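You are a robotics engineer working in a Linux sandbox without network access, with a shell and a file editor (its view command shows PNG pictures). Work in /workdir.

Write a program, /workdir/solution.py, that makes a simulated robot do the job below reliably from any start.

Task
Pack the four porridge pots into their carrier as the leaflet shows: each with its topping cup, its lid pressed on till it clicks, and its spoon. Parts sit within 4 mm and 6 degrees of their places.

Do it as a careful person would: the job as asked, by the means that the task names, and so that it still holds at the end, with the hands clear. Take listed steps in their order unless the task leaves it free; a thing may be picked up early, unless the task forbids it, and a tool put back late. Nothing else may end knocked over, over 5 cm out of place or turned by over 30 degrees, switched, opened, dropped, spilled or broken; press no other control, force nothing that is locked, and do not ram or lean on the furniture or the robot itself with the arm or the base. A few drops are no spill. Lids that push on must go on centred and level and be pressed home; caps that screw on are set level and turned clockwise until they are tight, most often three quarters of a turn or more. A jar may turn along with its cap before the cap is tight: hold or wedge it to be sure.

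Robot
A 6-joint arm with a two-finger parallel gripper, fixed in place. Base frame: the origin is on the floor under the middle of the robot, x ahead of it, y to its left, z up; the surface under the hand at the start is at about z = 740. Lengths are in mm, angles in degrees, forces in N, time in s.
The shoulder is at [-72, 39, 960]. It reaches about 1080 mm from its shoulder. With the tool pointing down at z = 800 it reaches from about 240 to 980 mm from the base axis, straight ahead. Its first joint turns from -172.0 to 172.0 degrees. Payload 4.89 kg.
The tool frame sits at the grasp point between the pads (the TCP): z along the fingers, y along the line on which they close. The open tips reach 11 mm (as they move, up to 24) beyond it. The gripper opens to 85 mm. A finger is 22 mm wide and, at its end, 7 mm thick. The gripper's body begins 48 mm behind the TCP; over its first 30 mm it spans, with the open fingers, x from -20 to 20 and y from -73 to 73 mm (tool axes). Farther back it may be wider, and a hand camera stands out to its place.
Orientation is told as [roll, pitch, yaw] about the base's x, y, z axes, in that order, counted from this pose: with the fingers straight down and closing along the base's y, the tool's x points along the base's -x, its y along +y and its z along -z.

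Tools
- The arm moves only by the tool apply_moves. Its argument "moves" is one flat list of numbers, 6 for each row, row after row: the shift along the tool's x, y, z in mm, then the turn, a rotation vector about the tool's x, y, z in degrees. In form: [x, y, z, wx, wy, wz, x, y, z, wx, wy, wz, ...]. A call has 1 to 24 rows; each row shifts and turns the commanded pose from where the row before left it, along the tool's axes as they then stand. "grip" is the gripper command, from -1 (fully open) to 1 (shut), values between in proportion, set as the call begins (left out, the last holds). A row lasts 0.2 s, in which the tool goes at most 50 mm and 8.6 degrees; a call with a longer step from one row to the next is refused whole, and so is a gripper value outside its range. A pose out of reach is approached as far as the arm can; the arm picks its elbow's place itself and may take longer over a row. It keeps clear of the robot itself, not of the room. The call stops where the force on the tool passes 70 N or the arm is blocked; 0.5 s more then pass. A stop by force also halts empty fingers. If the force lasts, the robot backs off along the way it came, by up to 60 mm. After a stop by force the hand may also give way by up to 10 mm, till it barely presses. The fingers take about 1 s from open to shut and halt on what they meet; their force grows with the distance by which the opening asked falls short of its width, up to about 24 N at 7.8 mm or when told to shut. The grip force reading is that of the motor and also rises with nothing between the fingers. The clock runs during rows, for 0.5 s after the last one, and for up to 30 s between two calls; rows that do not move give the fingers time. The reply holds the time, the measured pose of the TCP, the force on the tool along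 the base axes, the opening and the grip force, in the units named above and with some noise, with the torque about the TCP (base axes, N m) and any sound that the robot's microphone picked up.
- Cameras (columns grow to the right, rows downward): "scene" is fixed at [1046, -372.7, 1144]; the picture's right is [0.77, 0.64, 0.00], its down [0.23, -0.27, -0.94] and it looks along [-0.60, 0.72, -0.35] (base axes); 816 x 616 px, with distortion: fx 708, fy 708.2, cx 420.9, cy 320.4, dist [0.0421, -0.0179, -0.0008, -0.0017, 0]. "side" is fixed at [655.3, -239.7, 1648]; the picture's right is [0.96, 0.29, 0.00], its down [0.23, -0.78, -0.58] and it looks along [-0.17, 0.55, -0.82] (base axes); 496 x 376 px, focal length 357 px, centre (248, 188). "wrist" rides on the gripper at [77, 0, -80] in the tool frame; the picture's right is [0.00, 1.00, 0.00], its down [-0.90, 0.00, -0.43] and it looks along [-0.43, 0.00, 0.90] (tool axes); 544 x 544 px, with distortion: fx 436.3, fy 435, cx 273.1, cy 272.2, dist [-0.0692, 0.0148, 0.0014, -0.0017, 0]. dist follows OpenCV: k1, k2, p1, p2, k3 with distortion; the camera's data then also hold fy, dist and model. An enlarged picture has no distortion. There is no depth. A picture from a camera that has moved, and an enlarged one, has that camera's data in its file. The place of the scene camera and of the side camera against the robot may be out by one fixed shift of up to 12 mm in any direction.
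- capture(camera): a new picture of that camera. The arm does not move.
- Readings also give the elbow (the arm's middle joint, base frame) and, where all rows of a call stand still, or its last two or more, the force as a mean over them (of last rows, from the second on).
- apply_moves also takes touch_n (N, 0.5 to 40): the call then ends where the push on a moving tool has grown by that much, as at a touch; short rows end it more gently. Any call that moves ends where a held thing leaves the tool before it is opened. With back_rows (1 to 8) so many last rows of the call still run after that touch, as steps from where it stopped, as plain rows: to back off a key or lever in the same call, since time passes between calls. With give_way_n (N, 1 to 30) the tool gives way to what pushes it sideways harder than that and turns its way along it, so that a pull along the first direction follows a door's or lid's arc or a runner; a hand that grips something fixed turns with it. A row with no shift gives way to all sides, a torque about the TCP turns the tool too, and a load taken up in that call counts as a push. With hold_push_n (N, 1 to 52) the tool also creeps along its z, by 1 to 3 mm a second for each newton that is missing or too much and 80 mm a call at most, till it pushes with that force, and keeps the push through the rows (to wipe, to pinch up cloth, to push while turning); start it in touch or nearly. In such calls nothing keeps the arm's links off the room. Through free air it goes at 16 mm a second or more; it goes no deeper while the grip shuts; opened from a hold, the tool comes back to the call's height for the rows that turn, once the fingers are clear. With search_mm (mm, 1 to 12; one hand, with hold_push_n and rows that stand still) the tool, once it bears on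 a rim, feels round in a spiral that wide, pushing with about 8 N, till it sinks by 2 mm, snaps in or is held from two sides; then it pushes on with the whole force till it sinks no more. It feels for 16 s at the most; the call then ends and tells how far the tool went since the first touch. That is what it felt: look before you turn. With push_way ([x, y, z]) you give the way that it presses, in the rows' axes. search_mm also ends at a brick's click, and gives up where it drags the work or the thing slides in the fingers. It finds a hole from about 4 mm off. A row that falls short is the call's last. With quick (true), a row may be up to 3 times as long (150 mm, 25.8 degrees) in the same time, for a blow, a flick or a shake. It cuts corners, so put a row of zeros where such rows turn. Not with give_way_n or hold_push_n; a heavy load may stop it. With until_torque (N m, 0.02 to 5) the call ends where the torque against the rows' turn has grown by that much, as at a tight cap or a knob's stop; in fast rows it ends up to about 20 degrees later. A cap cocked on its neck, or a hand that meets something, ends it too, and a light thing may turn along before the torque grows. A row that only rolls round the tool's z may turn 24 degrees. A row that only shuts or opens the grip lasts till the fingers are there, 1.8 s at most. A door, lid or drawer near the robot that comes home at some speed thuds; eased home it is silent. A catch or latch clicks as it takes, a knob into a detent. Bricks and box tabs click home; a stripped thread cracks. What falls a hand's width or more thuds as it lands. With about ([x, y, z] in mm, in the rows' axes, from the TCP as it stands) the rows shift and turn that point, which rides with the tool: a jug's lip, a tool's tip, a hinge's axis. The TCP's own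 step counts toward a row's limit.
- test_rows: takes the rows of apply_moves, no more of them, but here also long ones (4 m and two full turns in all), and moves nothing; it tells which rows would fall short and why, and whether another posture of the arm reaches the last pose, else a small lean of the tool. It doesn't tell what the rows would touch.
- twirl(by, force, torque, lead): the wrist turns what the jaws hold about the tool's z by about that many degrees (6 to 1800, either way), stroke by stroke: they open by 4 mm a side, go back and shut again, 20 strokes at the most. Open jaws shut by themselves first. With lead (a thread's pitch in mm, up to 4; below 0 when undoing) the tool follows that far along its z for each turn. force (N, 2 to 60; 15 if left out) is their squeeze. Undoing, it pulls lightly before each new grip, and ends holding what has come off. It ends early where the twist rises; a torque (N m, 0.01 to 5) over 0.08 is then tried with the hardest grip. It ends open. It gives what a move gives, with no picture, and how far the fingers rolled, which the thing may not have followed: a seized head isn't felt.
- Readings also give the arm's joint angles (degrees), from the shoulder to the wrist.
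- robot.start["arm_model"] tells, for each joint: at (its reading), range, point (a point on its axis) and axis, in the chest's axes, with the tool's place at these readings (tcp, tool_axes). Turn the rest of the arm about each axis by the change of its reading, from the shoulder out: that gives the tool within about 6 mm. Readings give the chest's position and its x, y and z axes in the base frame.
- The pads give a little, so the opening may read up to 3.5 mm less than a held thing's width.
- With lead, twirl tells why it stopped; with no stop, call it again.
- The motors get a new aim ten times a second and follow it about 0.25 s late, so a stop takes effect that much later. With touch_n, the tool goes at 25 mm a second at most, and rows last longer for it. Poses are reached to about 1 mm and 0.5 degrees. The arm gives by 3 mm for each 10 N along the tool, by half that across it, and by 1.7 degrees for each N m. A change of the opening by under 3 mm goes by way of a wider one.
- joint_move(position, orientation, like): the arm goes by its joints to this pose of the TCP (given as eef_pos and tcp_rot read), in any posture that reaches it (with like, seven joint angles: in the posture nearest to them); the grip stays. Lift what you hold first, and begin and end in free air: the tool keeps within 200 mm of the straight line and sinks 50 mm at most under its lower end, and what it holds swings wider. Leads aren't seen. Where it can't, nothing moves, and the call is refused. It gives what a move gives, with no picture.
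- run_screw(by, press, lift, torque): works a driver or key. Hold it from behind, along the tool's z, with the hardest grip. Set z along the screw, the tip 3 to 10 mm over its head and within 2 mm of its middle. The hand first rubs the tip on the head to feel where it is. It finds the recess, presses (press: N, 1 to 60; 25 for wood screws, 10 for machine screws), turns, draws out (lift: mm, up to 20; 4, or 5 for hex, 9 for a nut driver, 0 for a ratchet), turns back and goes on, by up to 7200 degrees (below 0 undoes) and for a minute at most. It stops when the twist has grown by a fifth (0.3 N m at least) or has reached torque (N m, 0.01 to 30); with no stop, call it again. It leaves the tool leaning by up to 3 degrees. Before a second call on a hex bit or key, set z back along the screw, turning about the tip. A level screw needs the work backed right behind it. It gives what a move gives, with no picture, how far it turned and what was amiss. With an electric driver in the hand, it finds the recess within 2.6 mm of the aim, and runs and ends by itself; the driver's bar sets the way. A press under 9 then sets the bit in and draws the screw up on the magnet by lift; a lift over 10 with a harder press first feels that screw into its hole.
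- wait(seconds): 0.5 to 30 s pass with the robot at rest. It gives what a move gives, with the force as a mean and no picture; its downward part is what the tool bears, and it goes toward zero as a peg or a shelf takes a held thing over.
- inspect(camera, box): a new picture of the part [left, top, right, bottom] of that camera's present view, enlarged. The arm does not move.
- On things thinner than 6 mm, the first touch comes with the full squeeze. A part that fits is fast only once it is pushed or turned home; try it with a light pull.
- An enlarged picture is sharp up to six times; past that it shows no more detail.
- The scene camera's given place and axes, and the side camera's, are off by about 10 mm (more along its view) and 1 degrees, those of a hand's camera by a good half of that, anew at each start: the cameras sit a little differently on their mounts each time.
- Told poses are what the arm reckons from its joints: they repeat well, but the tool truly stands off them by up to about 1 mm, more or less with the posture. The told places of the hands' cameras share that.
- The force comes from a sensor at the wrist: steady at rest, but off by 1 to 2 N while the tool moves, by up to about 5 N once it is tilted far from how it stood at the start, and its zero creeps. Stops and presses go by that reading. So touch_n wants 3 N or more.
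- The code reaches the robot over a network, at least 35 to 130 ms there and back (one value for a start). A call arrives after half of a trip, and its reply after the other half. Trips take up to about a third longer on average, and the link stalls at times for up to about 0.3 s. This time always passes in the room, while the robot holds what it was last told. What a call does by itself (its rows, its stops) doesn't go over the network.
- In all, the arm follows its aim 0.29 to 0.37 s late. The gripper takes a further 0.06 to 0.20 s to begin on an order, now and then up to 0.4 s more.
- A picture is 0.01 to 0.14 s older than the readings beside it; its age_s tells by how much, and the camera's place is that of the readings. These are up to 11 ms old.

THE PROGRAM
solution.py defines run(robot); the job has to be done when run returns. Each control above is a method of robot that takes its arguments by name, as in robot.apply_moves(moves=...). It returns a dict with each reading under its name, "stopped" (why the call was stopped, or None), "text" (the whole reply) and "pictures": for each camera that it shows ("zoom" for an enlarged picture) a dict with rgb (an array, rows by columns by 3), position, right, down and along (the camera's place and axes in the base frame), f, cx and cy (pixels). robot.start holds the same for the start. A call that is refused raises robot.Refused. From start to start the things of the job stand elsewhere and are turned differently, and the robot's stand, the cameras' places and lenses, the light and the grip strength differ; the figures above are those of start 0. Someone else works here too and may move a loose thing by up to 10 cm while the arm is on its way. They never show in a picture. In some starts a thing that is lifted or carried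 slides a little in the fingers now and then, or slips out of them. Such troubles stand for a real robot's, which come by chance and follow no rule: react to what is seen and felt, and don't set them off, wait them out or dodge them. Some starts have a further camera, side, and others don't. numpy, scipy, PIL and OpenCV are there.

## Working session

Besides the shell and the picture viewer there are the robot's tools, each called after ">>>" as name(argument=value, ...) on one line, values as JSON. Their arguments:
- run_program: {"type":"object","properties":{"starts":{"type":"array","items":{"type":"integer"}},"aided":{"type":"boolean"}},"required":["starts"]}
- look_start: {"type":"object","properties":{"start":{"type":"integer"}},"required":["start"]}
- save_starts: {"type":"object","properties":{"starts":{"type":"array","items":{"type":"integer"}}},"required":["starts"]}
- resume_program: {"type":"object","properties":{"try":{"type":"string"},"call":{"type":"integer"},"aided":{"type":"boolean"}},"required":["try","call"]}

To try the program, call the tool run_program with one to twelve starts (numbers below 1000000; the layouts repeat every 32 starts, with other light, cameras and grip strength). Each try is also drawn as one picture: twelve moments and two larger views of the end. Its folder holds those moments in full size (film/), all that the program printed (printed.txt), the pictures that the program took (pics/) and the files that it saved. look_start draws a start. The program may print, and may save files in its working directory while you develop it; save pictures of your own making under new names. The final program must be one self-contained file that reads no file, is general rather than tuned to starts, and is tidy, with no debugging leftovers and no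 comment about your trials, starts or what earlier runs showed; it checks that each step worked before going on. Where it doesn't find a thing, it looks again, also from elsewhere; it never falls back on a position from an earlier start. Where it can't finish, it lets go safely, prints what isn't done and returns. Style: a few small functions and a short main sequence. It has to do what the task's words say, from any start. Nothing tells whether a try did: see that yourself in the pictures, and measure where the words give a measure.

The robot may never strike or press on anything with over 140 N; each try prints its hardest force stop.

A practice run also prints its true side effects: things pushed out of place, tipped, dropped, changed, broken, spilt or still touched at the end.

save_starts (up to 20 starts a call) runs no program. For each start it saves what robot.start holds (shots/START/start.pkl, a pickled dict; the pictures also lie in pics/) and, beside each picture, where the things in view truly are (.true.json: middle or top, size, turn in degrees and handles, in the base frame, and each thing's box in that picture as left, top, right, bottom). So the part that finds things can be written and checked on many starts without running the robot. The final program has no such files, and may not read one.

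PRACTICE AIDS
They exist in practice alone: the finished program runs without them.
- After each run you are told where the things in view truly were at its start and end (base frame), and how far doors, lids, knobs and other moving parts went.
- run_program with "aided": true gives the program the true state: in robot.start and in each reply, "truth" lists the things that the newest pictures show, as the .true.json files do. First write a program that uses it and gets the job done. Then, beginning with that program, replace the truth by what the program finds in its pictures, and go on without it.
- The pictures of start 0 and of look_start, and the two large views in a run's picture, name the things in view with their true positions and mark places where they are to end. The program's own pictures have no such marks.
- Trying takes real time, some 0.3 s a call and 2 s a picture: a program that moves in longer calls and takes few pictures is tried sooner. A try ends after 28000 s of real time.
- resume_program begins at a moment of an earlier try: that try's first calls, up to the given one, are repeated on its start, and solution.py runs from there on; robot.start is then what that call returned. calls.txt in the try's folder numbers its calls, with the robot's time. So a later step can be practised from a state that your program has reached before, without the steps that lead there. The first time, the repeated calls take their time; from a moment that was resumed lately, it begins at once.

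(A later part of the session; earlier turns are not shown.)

```bash
cd /workdir && cat src/d_run.py
```

```text
# ---------------------------------------------------------------- the arm

class Setback(Exception):
    """A step didn't work out; the part is to be tried afresh."""


class Arm:
    def __init__(self, robot):
        self.robot, self.reply, self.heard = robot, robot.start, ""
        self.lens = Lens(white_balance([robot.start["pictures"]["scene"]["rgb"]]))
        self.load = self.grip = None

    @property
    def hand(self):
        pose = shift(self.reply["eef_pos"])
        pose[:3, :3] = Rotation.from_euler("xyz", self.reply["tcp_rot"], degrees=True).as_matrix()
        return pose @ DOWN

    @property
    def opening(self):
        return self.reply["width"]

    def order(self, control, **arguments):
        try:
            self.reply = control(**arguments)
        except self.robot.Refused as refusal:
            raise Setback(f"the robot refused: {refusal}") from refusal
        self.heard += self.reply["text"].partition("heard:")[2].partition("\n")[0]

    def follow(self, poses, **options):
        """Go through the tool poses, taking the held part along; tells whether nothing stopped the arm."""
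        rows = np.array([step_between(a, b) for a, b in zip([self.hand, *poses], [*poses, poses[-1]])])
        rows[abs(rows) < 1e-6] = 0
        for first in range(0, len(rows), 24):
            self.order(self.robot.apply_moves, moves=rows[first:first + 24].ravel().tolist(), **options)
            if self.reply["stopped"]:
                break
        stopped = self.reply["stopped"]
        if self.load:
            self.load.pose = self.hand @ self.grip
            if stopped or self.opening < 3:
                self.check_load()
        return not stopped

    def check_load(self):
        self.order(self.robot.wait, seconds=1.0)
        if self.opening < 3:
            part, self.load = self.load, None
            raise Setback(f"the {part} slipped out of the fingers")

    def glide(self, goal, step=20.0, **options):
        """Go straight to a nearby pose."""
        start = self.hand
        way, rotvec = np.split(step_between(start, goal), 2)
        count = int(max(np.linalg.norm(way) / step, np.linalg.norm(rotvec) / 3)) + 1
        return self.follow([start @ shift(way * t) @ turn(rotvec * t) for t in np.arange(1, count + 1) / count], **options)

    def back_off(self):
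        self.glide(self.hand @ shift(Z * -APPROACH), 12)

    def open_to(self, opening):
        self.order(self.robot.apply_moves, moves=[0.0] * 6, grip=grip_for(opening))

    def hold(self, part):
        self.load, self.grip = part, inverse(self.hand) @ part.pose

    def hand_for(self, pose, above=0.0):
        """The tool's pose that brings the held part so far above a pose."""
        return shift(Z * above) @ pose @ inverse(self.grip)

    def release(self):
        self.load = None
        self.open_to(min(self.opening + (7 if self.opening < 20 else 11), 85))
        self.back_off()

    def look(self):
        return View(self.robot.capture(camera="wrist")["pictures"]["wrist"], self.lens, self.hand, self.opening)


def grip_for(opening):
    return float(np.clip(1 - 2 * opening / 85, -1, 1))


def looking_at(place, yaw, distance):
    """The downward tool pose from which the camera has the place in the middle of its picture."""
    return shift(place) @ turn(Z * yaw) @ DOWN @ shift(-np.array([77, 0, -80]) - distance * np.array([-0.43, 0, 0.9]))


def around_base(azimuth, radius):
    return shift(BASE * (1, 1, 0)) @ turn(Z * azimuth) @ shift([radius, 0, 1070]) @ DOWN


# ---------------------------------------------------------------- what is where

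ABOVE_ALL = 880.0
WIDE = (14, 10, 6, 4, 3, 2)
SEEN = 0.3


@dataclass
class Place:
    """Where a part can be put: the thing that takes it (None for the table or a tray), the part's pose
    in that thing's frame, how deep it goes in, the things to steer by, and from how high both show well."""
    host: Thing
    offset: np.ndarray
    depth: float
    landmarks: tuple = ()
    headroom: float = 25

    @property
    def pose(self):
        return self.host.pose @ self.offset if self.host else self.offset


class Scene:
    """Knows the things on the table, and moves the arm among them to look at them."""

    def __init__(self, arm):
        self.arm, self.carrier, self.fixtures, self.ground = arm, Thing(CARRIER), [], level_ground(ABOVE_ALL)
        self.pots, self.lids, self.spoons = ([Thing(shape, day[0]) for day in DAYS] for shape in (POT, LID, SPOON))
        self.cups = [Thing(PLAIN_CUP if day[1] in ("banana", "chocolate") else CUP, day[1]) for day in DAYS]
        self.parts = self.pots + self.cups + self.lids + self.spoons
        self.packed, self.views = [], {part: [] for part in self.parts}
        self.fan_offsets, self.origin = cycle([(0, 0), (10, 70), (-10, 30)]), None
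        self.doubts = {part: np.zeros(len(grasps(part.shape))) for part in self.parts}

    def others(self, *excluded):
        return [thing for thing in (self.carrier, *self.fixtures, *self.parts) if thing.pose is not None and thing not in excluded]

    def beneath(self, part):
        """The parts that have to be packed before this one."""
        index = self.parts.index(part)
        return self.parts[index % 4:index:4]

    def seat(self, part):
        day, landmarks = self.parts.index(part) % 4, (self.carrier, *self.beneath(part))
        if part.shape is POT:
            return Place(self.carrier, shift(HOLES[day] - Z * 20), 20, landmarks)
        if part.shape is SPOON:
            return Place(self.carrier, shift(SLOTS[day] - Z * 24), 24, landmarks[::3], 65)
        return Place(self.pots[day], shift(Z * (78 if part.shape is LID else 67)), 18, landmarks)

    def in_seat(self, part):
        """Whether the part is where and how it belongs, as far as pictures can tell."""
        seat = part.at(self.seat(part).pose)
        facing = isinstance(part.shape, Round) or angle(part.pose[:3, 1], seat.pose[:3, 1]) < 20
        return facing and part.tilt < 8 and np.linalg.norm(part.middle - seat.middle) < 4.5

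    def travel(self, goal, opening=None):
        """Go to a tool pose by a free way."""
        arm, obstacles = self.arm, Obstacles(self.ground, self.others(self.arm.load))
        points, load = hand_points(round(arm.opening), opening or round(arm.opening)), None
        if arm.load:
            load = apply(arm.grip, arm.load.shape.hull)
            points = np.vstack([points, np.c_[load, np.zeros(len(load))]])
        poses = route(arm.hand, goal, obstacles, points, load)
        if poses is None:
            raise Setback("there is no free way")
        arm.follow(poses, **({"grip": grip_for(opening)} if opening else {}))
        if np.linalg.norm((arm.hand - goal)[:3, 3]) > 15:
            raise Setback("the arm was stopped on its way")

    def views_from(self, hands):
        """Views from these tool poses, each raised as far as it takes to keep clear."""
        views, headroom = [], Obstacles(self.ground, self.others()).headroom(np.array(hands), hand_points(85), ROOMY)
        for hand, room in zip(hands, headroom):
            with suppress(Setback):
                self.travel(shift(Z * max(18 - room, 0)) @ hand, 85)
                views.append(self.arm.look())
        return views

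    def views_of(self, place, distance, turns=(-110, 0, 110)):
        """Views from several sides of a place, or of the nearest spot that is easy to reach."""
        out = (place - BASE) * (1, 1, 0)
        aim = place - out + unit(out) * np.clip(np.linalg.norm(out), 430, 790)
        return self.views_from([looking_at(aim, heading(out) + by, distance) for by in turns])

    def fan(self):
        """Views of the whole table, each time from other spots."""
        middle, (aside, out) = heading(self.carrier.middle - BASE), next(self.fan_offsets)
        stations = [(by, 440) for by in (-40, -20, 0, 20, 40)] + [(by, 660) for by in (34, 17, 0, -17, -34)]
        side = 1 if heading(self.arm.hand[:3, 3] - BASE) < middle else -1
        return self.views_from([around_base(middle + aside + side * by, radius + out) for by, radius in stations])

    def first_views(self):
        """Views of the carrier that calibrate the camera. The scene camera tells roughly where to look."""
        scene = View(self.arm.robot.start["pictures"]["scene"], Lens(self.arm.lens.tint))
        spots = np.vstack([scene.blobs(colour, TRAY_TOP + 20, 600, 12000) for colour in ("yellow", "green")]) - BASE
        azimuths = [heading(spot) for spot in spots if 350 < np.hypot(*spot[:2]) < 1100] or [heading(self.arm.hand[:3, 3])]
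        views = []
        for by, radius in product((0, -20, 20, -40, 40), (560, 440, 680)):
            views += self.views_from([around_base((min(azimuths) + max(azimuths)) / 2 + by, radius)])
            self.carrier.pose = sight_carrier(views[-1]) if views else None
            for turns in ((0, -85, 85), (-45, 45)) if self.carrier.pose is not None else ():
                views += self.views_of(self.carrier.middle, 320, turns)
                if calibrate(self.carrier, views) > 0.75:
                    return views
        raise Setback("the carrier wasn't found")

    def survey(self):
        """Find the carrier, the leaflet, the walls, the parts and the trays."""
        views = self.first_views() + self.fan()
        self.arm.lens.tint = white_balance([view.rgb for view in views])
        for view in views:
            view.masks.clear()
        fit(self.carrier, views, LEVEL, (4, 3, 2, 2), calibrate=True)
        leaflet = find_marked(LEAFLET, LEAFLET.marks, [day[0] for day in DAYS], views, least=0.5)
        self.fixtures += [Thing(LEAFLET, None, leaflet)] if leaflet is not None else []
        doubtful = [part for part in self.parts if not self.spot(part, views)]
        if doubtful:
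            views += self.fan()
            for part in doubtful:
                self.spot(part, views)
        self.ground = map_ground(views)
        self.fixtures += find_trays(self.spoons, views, self.others())

    def note(self, part, views):
        """Keep the views in which a part was just measured, and correct what its outline leaves in doubt."""
        self.views[part] = views
        settle(part, views[0])
        if part.shape is LID and wrong_way_up(part, views, self.others(part)):
            part.pose = part.pose @ shift(Z * LID.height) @ turn(X * 180)

    def spot(self, part, views):
        """Find the part in the views; tells whether its pose is beyond doubt."""
        part.pose, sure = find_part(part, views, self.others(part))
        if part.pose is not None:
            self.note(part, best_views(part.middle, views)[:3])
        return sure

    def search(self, part):
        """Look for a part around where it last was, then all over the table."""
        last, part.pose = part.at(part.pose), None
        views = [] if last.pose is None else self.views_of(np.r_[last.middle[:2], TRAY_TOP + 30], 330)
        if not self.spot(part, views):
            self.spot(part, views + self.fan())
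        if part.pose is None:
            raise Setback(f"the {part} wasn't found")

    def examine(self, part):
        """Look at the part from where the hand is; tells how far off it was thought to be.
        From so near it also shows which way a standing spoon faces."""
        view, others, best, least = self.arm.look(), self.others(part), None, SEEN
        for by in (0, 180) if part.shape is SPOON and part.tilt < 60 else (0,):
            found = part.at(part.pose @ turn(Z * by))
            fit(found, [view, *self.views[part]], freedom(part), WIDE, others)
            support = fit(found.at(found.pose), [view], (1, 1, 1, 1, 1, 1), (4, 3), others)
            if support > least:
                best, least = found, support + 0.03
        if best is None:
            return np.inf
        before, part.pose = part.hull, best.pose
        self.note(part, [view, *self.views[part]][:4])
        return np.linalg.norm(part.hull - before, axis=1).max()

    def move(self, thing, pose):
        """Note a new pose; what is packed goes along with the carrier."""
        for part in self.packed if thing is self.carrier else ():
            part.pose = pose @ inverse(thing.pose) @ part.pose
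        thing.pose = pose

    def search_carrier(self):
        """Make sure of the carrier: where it last was, else by its slots."""
        riders, views = [part.at(inverse(self.carrier.pose) @ part.pose) for part in self.packed], []
        for by in (0, -80, 80):
            views += self.views_of(self.carrier.middle, 360, (by,))
            found = self.carrier.at(self.carrier.pose)
            if fit(found, views, LEVEL, WIDE, self.others(self.carrier)) < 0.55:
                found.pose = find_marked(CARRIER, SLOTS, ["slot"] * 4, views, LEVEL, riders, self.others(self.carrier, *self.packed), 0.5)
            if found.pose is not None:
                return self.move(self.carrier, found.pose)
        raise Setback("the carrier wasn't found")

    def sight_place(self, place, view):
        """Measure the place's landmarks anew; tells whether it is about where it was."""
        seen = not place.landmarks
        for thing in place.landmarks:
            found = thing.at(thing.pose)
            if fit(found, [view], (3, 3, 0.01, 0.01, 0.01, 2), WIDE[1:], self.others(thing)) > SEEN + 0.05:
                seen = True
                self.move(thing, found.pose)
        return seen

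    def sight_load(self, view):
        """Measure how the part sits in the fingers: it can slide along the pads and turn between them."""
        part, across = self.arm.load, abs(self.arm.grip[1, :3])
        fit(part, [view], np.r_[2.5 - 1.8 * across, 0.8 + 3 * across], WIDE, self.others(part))
        self.arm.hold(part)

    def check_seat(self, part):
        """Measure a part that was put into its seat, from where the hand is or else from all round."""
        view, part.pose = self.arm.look(), self.seat(part).pose
        if not self.sight_place(self.seat(part), view):
            raise Setback(f"the place for the {part} isn't where it was")
        if fit(part, [view], (2, 2, 1, 3, 3, 2), WIDE[1:], self.others(part)) < SEEN or not self.in_seat(part):
            self.search(part)


# ---------------------------------------------------------------- handling

def parking_places(scene, part, obstacles):
    """Places where the part can be put down to be gripped anew."""
    places = []
    for spot in parking_spots(obstacles, part.middle):
        ways = flat_spoon(8) if part.shape is SPOON else tipped([0, 180], 1) + tipped([88], 8)
        places += [Place(None, rested(part.at(turn(Z * heading(spot - BASE)) @ way), spot), 6) for way in ways]
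    for holder in scene.fixtures if part.shape is SPOON else ():
        if holder.shape is HOLDER and all(np.linalg.norm(spoon.middle - holder.middle) > 60 for spoon in scene.others(part, holder, *scene.fixtures)):
            places += [Place(holder, turn(Z * by), 20, (holder,)) for by in (0, 180)]
    return places


def plan(scene, part):
    """The next step toward the part's seat: the grasp, the part's spin for it and the place to bring it to; or None."""
    obstacles, current, places = Obstacles(scene.ground, scene.others(part)), scene.arm.hand, [scene.seat(part)]
    (takes,), (take_spins,) = grasp_costs(part.shape, [part.pose], obstacles, current)
    around_seat = Obstacles(scene.ground, scene.others(part, *scene.beneath(part)))
    puts, spins = grasp_costs(part.shape, [places[0].pose], around_seat, current, packing=True)
    if np.isinf(takes + puts).all() and np.isfinite(takes).any():
        places += parking_places(scene, part, obstacles)
        parked = grasp_costs(part.shape, [place.pose for place in places], obstacles, current)
        puts, spins = np.vstack([puts, parked[0][1:]]), np.vstack([spins, parked[1][1:]])
    step = next_step(takes + scene.doubts[part], puts)
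    if step is None:
        return None
    where, how = step
    scene.doubts[part][how] += 15
    return grasps(part.shape)[how], take_spins[how], replace(places[where], offset=places[where].offset @ spins[where, how])


def drag_clear(scene, part):
    """Drag a spoon that leaves no room for the fingers, by pressing on it with their shut tips."""
    arm, obstacles = scene.arm, Obstacles(scene.ground, scene.others(part))
    drag = best_drag(part, obstacles, arm.hand) if part.shape is SPOON and not part.standing_spoon else None
    if drag is None:
        raise Setback(f"the {part} can't be reached")
    hand, way = drag
    scene.travel(hand @ shift(Z * -APPROACH), 1)
    if arm.glide(shift(Z * 6) @ hand, 5, touch_n=5):
        arm.glide(shift(Z * -4) @ hand, 1, touch_n=3)
        arm.glide(shift(way) @ arm.hand, 4, hold_push_n=4, push_way=(-arm.hand[2, :3]).tolist())
    arm.back_off()


def approach(scene, part):
    """Bring the open hand before the part, with the part seen where it is thought to be; tells the grasp and the place."""
    for _ in range(5):
        step, error = plan(scene, part), np.inf
        if step is None:
            drag_clear(scene, part)
        else:
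            grasp, spin, place = step
            part.pose = part.pose @ spin
            scene.travel(part.pose @ grasp.tool @ shift(Z * -APPROACH), grasp.opening)
            error = scene.examine(part)
            if error < 5:
                return grasp, place
        if error == np.inf:
            scene.search(part)
    raise Setback(f"the {part} wasn't got at")


def take(scene, part, grasp):
    """Close the fingers on the part and lift it."""
    arm = scene.arm
    if not arm.glide(part.pose @ grasp.tool, 5, touch_n=5) or scene.examine(part) > 4:
        arm.back_off()
        raise Setback(f"the {part} wasn't between the fingers")
    if np.linalg.norm((part.pose @ grasp.tool - arm.hand)[:3, 3]) > 1:
        arm.glide(part.pose @ grasp.tool, 2, touch_n=5)
    if grasp.feel is not None:
        arm.glide(part.pose @ shift(grasp.feel) @ grasp.tool, 1, touch_n=3)
    arm.open_to(0)
    if abs(arm.opening - grasp.width) > 3:
        arm.release()
        raise Setback(f"the grip on the {part} failed")
    off_centre = (inverse(arm.hand) @ part.pose @ grasp.tool)[1, 3]
    part.pose, scene.views[part] = shift(-off_centre * arm.hand[:3, 1]) @ part.pose, []
    scene.origin = Place(None, part.pose, 20)
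    arm.hold(part)
    arm.glide(shift(Z * 35) @ arm.hand, 10)


def hover(scene, place):
    """Bring the held part over the place and measure both."""
    arm = scene.arm
    scene.travel(arm.hand_for(place.pose, place.depth + place.headroom))
    view = arm.look()
    scene.sight_load(view)
    if not scene.sight_place(place, view):
        raise Setback(f"the place for the {arm.load} isn't where it was")


def lower(arm, place, aside):
    """Lower the held part into the place; tells whether it went in."""
    goal = place.pose @ shift(aside)
    arm.glide(arm.hand_for(goal, place.depth + 12), 5, touch_n=5)
    arm.glide(arm.hand_for(goal, place.depth + 3), 2, touch_n=5)
    arm.glide(arm.hand_for(goal, -4), 1.5, touch_n=7 if place.host else 4)
    return place.host is None or (arm.load.pose - goal)[2, 3] < 4


def put(scene, place):
    """Put the held part into the place, trying a little to each side if it meets the rim."""
    sides = (Y, -Y, 2 * Y, -2 * Y, 3 * Y, -3 * Y) if scene.arm.load.shape is SPOON else (X, -X, Y, -Y)
    for side in (0 * X, 0 * X, *sides):
        hover(scene, place)
        if lower(scene.arm, place, 1.4 * side):
            return scene.arm.release()
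    raise Setback(f"the {scene.arm.load} didn't go in")


def let_go(scene):
    """Put a held part back where it was taken from, or failing that down where the hand is."""
    arm = scene.arm
    with suppress(Setback):
        if arm.load:
            put(scene, scene.origin)
    with suppress(Setback):
        if arm.load:
            arm.glide(shift(Z * (TABLE - arm.load.hull[:, 2].min())) @ arm.hand, 5, touch_n=4)
            arm.release()


def press_home(scene, lid):
    """Press a lid with the shut fingertips unless it has clicked already; tells whether it then has."""
    arm = scene.arm
    if "snap" not in arm.heard:
        top = shift(apply(lid.pose, Z * (LID.height + tip_length(0)))) @ turn(Z * heading(-arm.hand[:3, 0])) @ DOWN
        scene.travel(shift(Z * 25) @ top, 1)
        arm.glide(shift(Z * -14) @ top, 1.5, touch_n=25)
        arm.back_off()
    return "snap" in arm.heard


def pack(scene, part):
    """Bring a part to its seat, with new grips on the way where it lies badly."""
    for _ in range(6):
        if scene.in_seat(part):
            if part.shape is not LID or press_home(scene, part):
                return scene.packed.append(part)
            scene.search(part)
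        grasp, place = approach(scene, part)
        take(scene, part, grasp)
        put(scene, place)
        if place.host is scene.seat(part).host:
            scene.check_seat(part)
        else:
            scene.search(part)
    raise Setback(f"the {part} didn't get to its place")


def attempt(scene, part):
    """Try a few times to pack a part, looking for it anew after each setback."""
    scene.arm.heard = ""
    for setbacks in range(3):
        try:
            if setbacks or part.pose is None:
                scene.search(part)
                scene.search_carrier()
            return pack(scene, part)
        except Setback as setback:
            print(f"Setback: {setback}.")
            let_go(scene)


def run(robot):
    scene = Scene(Arm(robot))
    try:
        scene.survey()
        for step in (scene.pots, scene.cups, scene.lids, scene.spoons):
            for part in sorted(step, key=lambda part: part.pose is None or part.tilt > 30) * 2:
                if part not in scene.packed and all(earlier in scene.packed for earlier in scene.beneath(part)):
                    attempt(scene, part)
        scene.arm.glide(shift(Z * 80) @ scene.arm.hand)
    except Setback as setback:
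        print(f"Setback: {setback}.")
    for part in scene.parts:
        if part not in scene.packed:
            print(f"Not done: the {part} isn't packed.")
```

```bash
cd /workdir && cat dev/build.sh dev/tail.py dev/ed.py && wc -l src/*.py
```

```text
#!/bin/sh
# DROP="'spoon','red pot'" SPAN=0,1 TILT=0 drops these parts on purpose; RESUME="'020_start18',382" [LOOK="'red lid'"] [EXP=dev/e.py] for resume_program
cd /workdir; cat src/a_vision.py src/b_find.py src/c_plan.py src/d_run.py > solution.py
if [ "$1" != final ]; then cat dev/tail.py >> solution.py; echo "_DROP, _SPAN, _TILT = [$DROP], (${SPAN:-0,1}), ${TILT:-0}" >> solution.py; fi
if [ -n "$RESUME" ]; then cat dev/resume.py $EXP >> solution.py; echo "_RESUME, _LOOK = ($RESUME), [$LOOK]" >> solution.py; fi
python3 -c "import ast;ast.parse(open('/workdir/solution.py').read())"; wc -l solution.py

# ================= dev tail =================
import sys, pickle, time, traceback, os
np.set_printoptions(suppress=True, precision=1, linewidth=200)
_log = open('log.txt', 'w', buffering=1)
_D = dict(job=None, view=None, n=0, calls=0, truth=[], quiet=0, pics=[])
def print(*a):
    _log.write('%d| ' % _D['calls'] + ' '.join(map(str, a)) + '\n')
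def _flush():
    v, job = _D['view'], _D['job']
    if v is None: return
    _D['view'] = None
    im = cv2.resize(v.rgb[..., ::-1].copy(), None, fx=1.5, fy=1.5, interpolation=cv2.INTER_CUBIC)
    for t in job.others():
        if t.shape is HOLDER or not v.sees(t.hull).any() or (t.middle - v.eye) @ v.pose[:3, 2] < 20: continue
        P, N, pol = contour(t, v, job.others(t))
        if len(P):
            for (u, w), p in zip(v.project(apply(t.pose, P)), pol):
                cv2.circle(im, (int((u + .5) * 24 - 8), int((w + .5) * 24 - 8)), 13, (255, 0, 255) if p else (255, 255, 0), -1, cv2.LINE_AA, 4)
    cv2.imwrite('o%03d.jpg' % v.n, im, [1, 80])
_KNOWN = {'time_s','eef_pos','tcp_rot','ft_force','torque','width','gripper_force','joint angles','elbow','chest position','chest axes',"joints allow a turn about the tool's z of",'mean force'}
class _Robot:
    def __init__(s, r): s.r = r; s.start = r.start; s.Refused = r.Refused
    def __getattr__(s, name):
        def call(**kw):
            if name != 'capture': _flush()
            r = getattr(s.r, name)(**kw); _D['calls'] += 1
            if 'truth' in r: _D['truth'] = r['truth']
            if name != 'capture':
                extra = [l[:130] for l in r['text'].split('\n') if l.split(':')[0] not in _KNOWN and 'as much as was asked' not in l and not l.startswith('truth')]
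                if extra or 'touch_n' in kw or 'hold_push_n' in kw or len(kw.get('moves', ())) == 6:
                    print('   mv', {k: round(v, 2) for k, v in kw.items() if k != 'moves' and not isinstance(v, list)}, r['eef_pos'], 'F', r['ft_force'], 'w', r['width'], *extra)
            return r
        return call
def _true(t):
    c = [u for u in _D['truth'] if u['name'].split()[-1] == t.shape.name]
    if not c: return ''
    u = min(c, key=lambda u: np.linalg.norm(t.middle - u['centre']))
    return 'ERR %s tilt %.0f/%d' % (t.middle - u['centre'], t.tilt, u['tilt'])
_look = Arm.look
def _l(s):
    _flush(); v = _look(s); v.n = _D['calls']; _D['view'] = v
    _D['pics'].append(dict(n=v.n, hand=v.hand, opening=v.opening, error=s.lens.error, tint=s.lens.tint, told=v.told, truth=_D['truth'],
                           load=str(s.load), by=sys._getframe(1).f_code.co_name, things=[(str(t), t.pose) for t in _D['job'].others()]))
    return v
Arm.look = _l
_fit = fit
def fit(thing, views, *a, **k):
    b = thing.at(thing.pose); q = _fit(thing, views, *a, **k)
    if not _D['quiet']: print('   fit', thing, len(views), '%.2f' % q, 'by', thing.middle - b.middle, '%.1f' % Rotation.from_matrix((inverse(b.pose) @ thing.pose)[:3, :3]).magnitude().__mul__(57.3), _true(thing))
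    return q
def _quiet(f):
    def g(*a, **k):
        _D['quiet'] += 1
        try: return f(*a, **k)
        finally: _D['quiet'] -= 1
    return g
find_part, find_marked = _quiet(find_part), _quiet(find_marked)
def _wrap(name, show, owner=None):
    f = getattr(owner, name) if owner else globals()[name]
    def g(s, *a, **k):
        t0 = time.process_time(); r = f(s, *a, **k)
        print(name, *[x for x in a if isinstance(x, Thing)], show(s, a, r), 'cpu %.1f' % (time.process_time() - t0)); return r
    if owner: setattr(owner, name, g)
    else: globals()[name] = g
def _plan(s, a, r):
    if r is None: return 'NO STEP'
    g, spin, place = r; h1, h2 = a[0].pose @ spin @ g.tool, place.pose @ g.tool
    return 'z %.0f lean %.0f w %.0f slant %.0f/%.0f roll %.0f/%.0f stretch %.0f/%.0f to %s tilt %.0f' % (apply(g.tool, Z * 24)[2], angle(g.tool[:3, 2], -Z), g.width, angle(h1[:3, 2], -Z), angle(h2[:3, 2], -Z), posture(h1)[1], posture(h2)[1], posture(h1)[2], posture(h2)[2], place.host and place.host.shape.name, a[0].at(place.pose).tilt)
_wrap('plan', _plan)
_wrap('spot', lambda s, a, r: a[0].pose is not None and '%s %s tilt %.0f %s' % ('sure' if r else 'UNSURE', a[0].middle, a[0].tilt, _true(a[0])), Scene)
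_wrap('lower', lambda s, a, r: '%s off %s' % (r, (inverse(a[0].pose) @ s.load.pose)[:3, 3]))
_wrap('check_seat', lambda s, a, r: '%s off %s tilt %.1f' % (s.in_seat(a[0]), a[0].middle - a[0].at(s.seat(a[0]).pose).middle, a[0].tilt), Scene)
_wrap('examine', lambda s, a, r: '%.1f' % r, Scene)
_wrap('best_drag', lambda s, a, r: r and 'slant %.0f at %s way %s' % (angle(r[0][:3, 2], -Z), apply(inverse(s.pose) @ r[0], Z * 24), r[1]))

_wrap('search_carrier', lambda s, a, r: s.carrier.middle, Scene)
_wrap('survey', lambda s, a, r: 'lens %s fixtures %s' % (s.arm.lens.error[:3, 3], ' '.join(f.shape.name[0] for f in s.fixtures)), Scene)
_init = Scene.__init__
def _i(s, arm): _D['job'] = s; _init(s, arm)
Scene.__init__ = _i
_sb = Setback.__init__
def _s(s, *a): _sb(s, *a); print('SETBACK', *a)
Setback.__init__ = _s
_follow = Arm.follow; _dropped = set()
def _f(s, poses, **o):
    if s.load and sys._getframe(1).f_code.co_name == 'travel' and str(s.load) not in _dropped and any(k in str(s.load) for k in _DROP):
        _dropped.add(str(s.load)); rng = np.random.default_rng(int(abs(s.hand[:3, 3].sum()) * 100))
        pts = np.array([p[:3, 3] for p in poses]); d = np.r_[0, np.cumsum(np.linalg.norm(np.diff(pts, axis=0), axis=1))]
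        k = max(1, int(np.searchsorted(d, d[-1] * rng.uniform(*_SPAN))) - 2); load = s.load
        _follow(s, poses[:k]); s.load = None
        if _TILT: s.glide(shift(Z * 25) @ s.hand @ turn(Y * _TILT)); 
        else: _follow(s, poses[k:k + 3] or poses[-1:], grip=1 - 2 * (s.opening + 12) / 85)
        if _TILT: s.open_to(s.opening + 12)
        print('INJECT', load, (s.hand @ s.grip)[:3, 3]); s.glide(shift(Z * 50) @ s.hand); s.open_to(0); s.load = load; s.check_load()
    return _follow(s, poses, **o)
Arm.follow = _f
_run = run
def run(robot):
    t0 = time.process_time()
    try: _run(_Robot(robot))
    except Exception: print('CRASH', traceback.format_exc())
    _flush(); job = _D['job']
    print('END packed', len(job.packed), 'cpu %.0f' % (time.process_time() - t0))
    g = np.clip((job.ground.astype(int) - 700) * 2, 0, 255).astype(np.uint8); cv2.imwrite('ground.png', g[::-2, ::2])
    pickle.dump(_D['pics'], open('looks.pkl', 'wb'))
def sub(f,a,b):
    f='/workdir/'+f; s=open(f).read(); assert s.count(a)==1,(f,a,s.count(a)); open(f,'w').write(s.replace(a,b))
A,B,C,D,T='src/a_vision.py','src/b_find.py','src/c_plan.py','src/d_run.py','dev/tail.py'
  446 src/a_vision.py
  244 src/b_find.py
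  278 src/c_plan.py
  481 src/d_run.py
 1449 total
```

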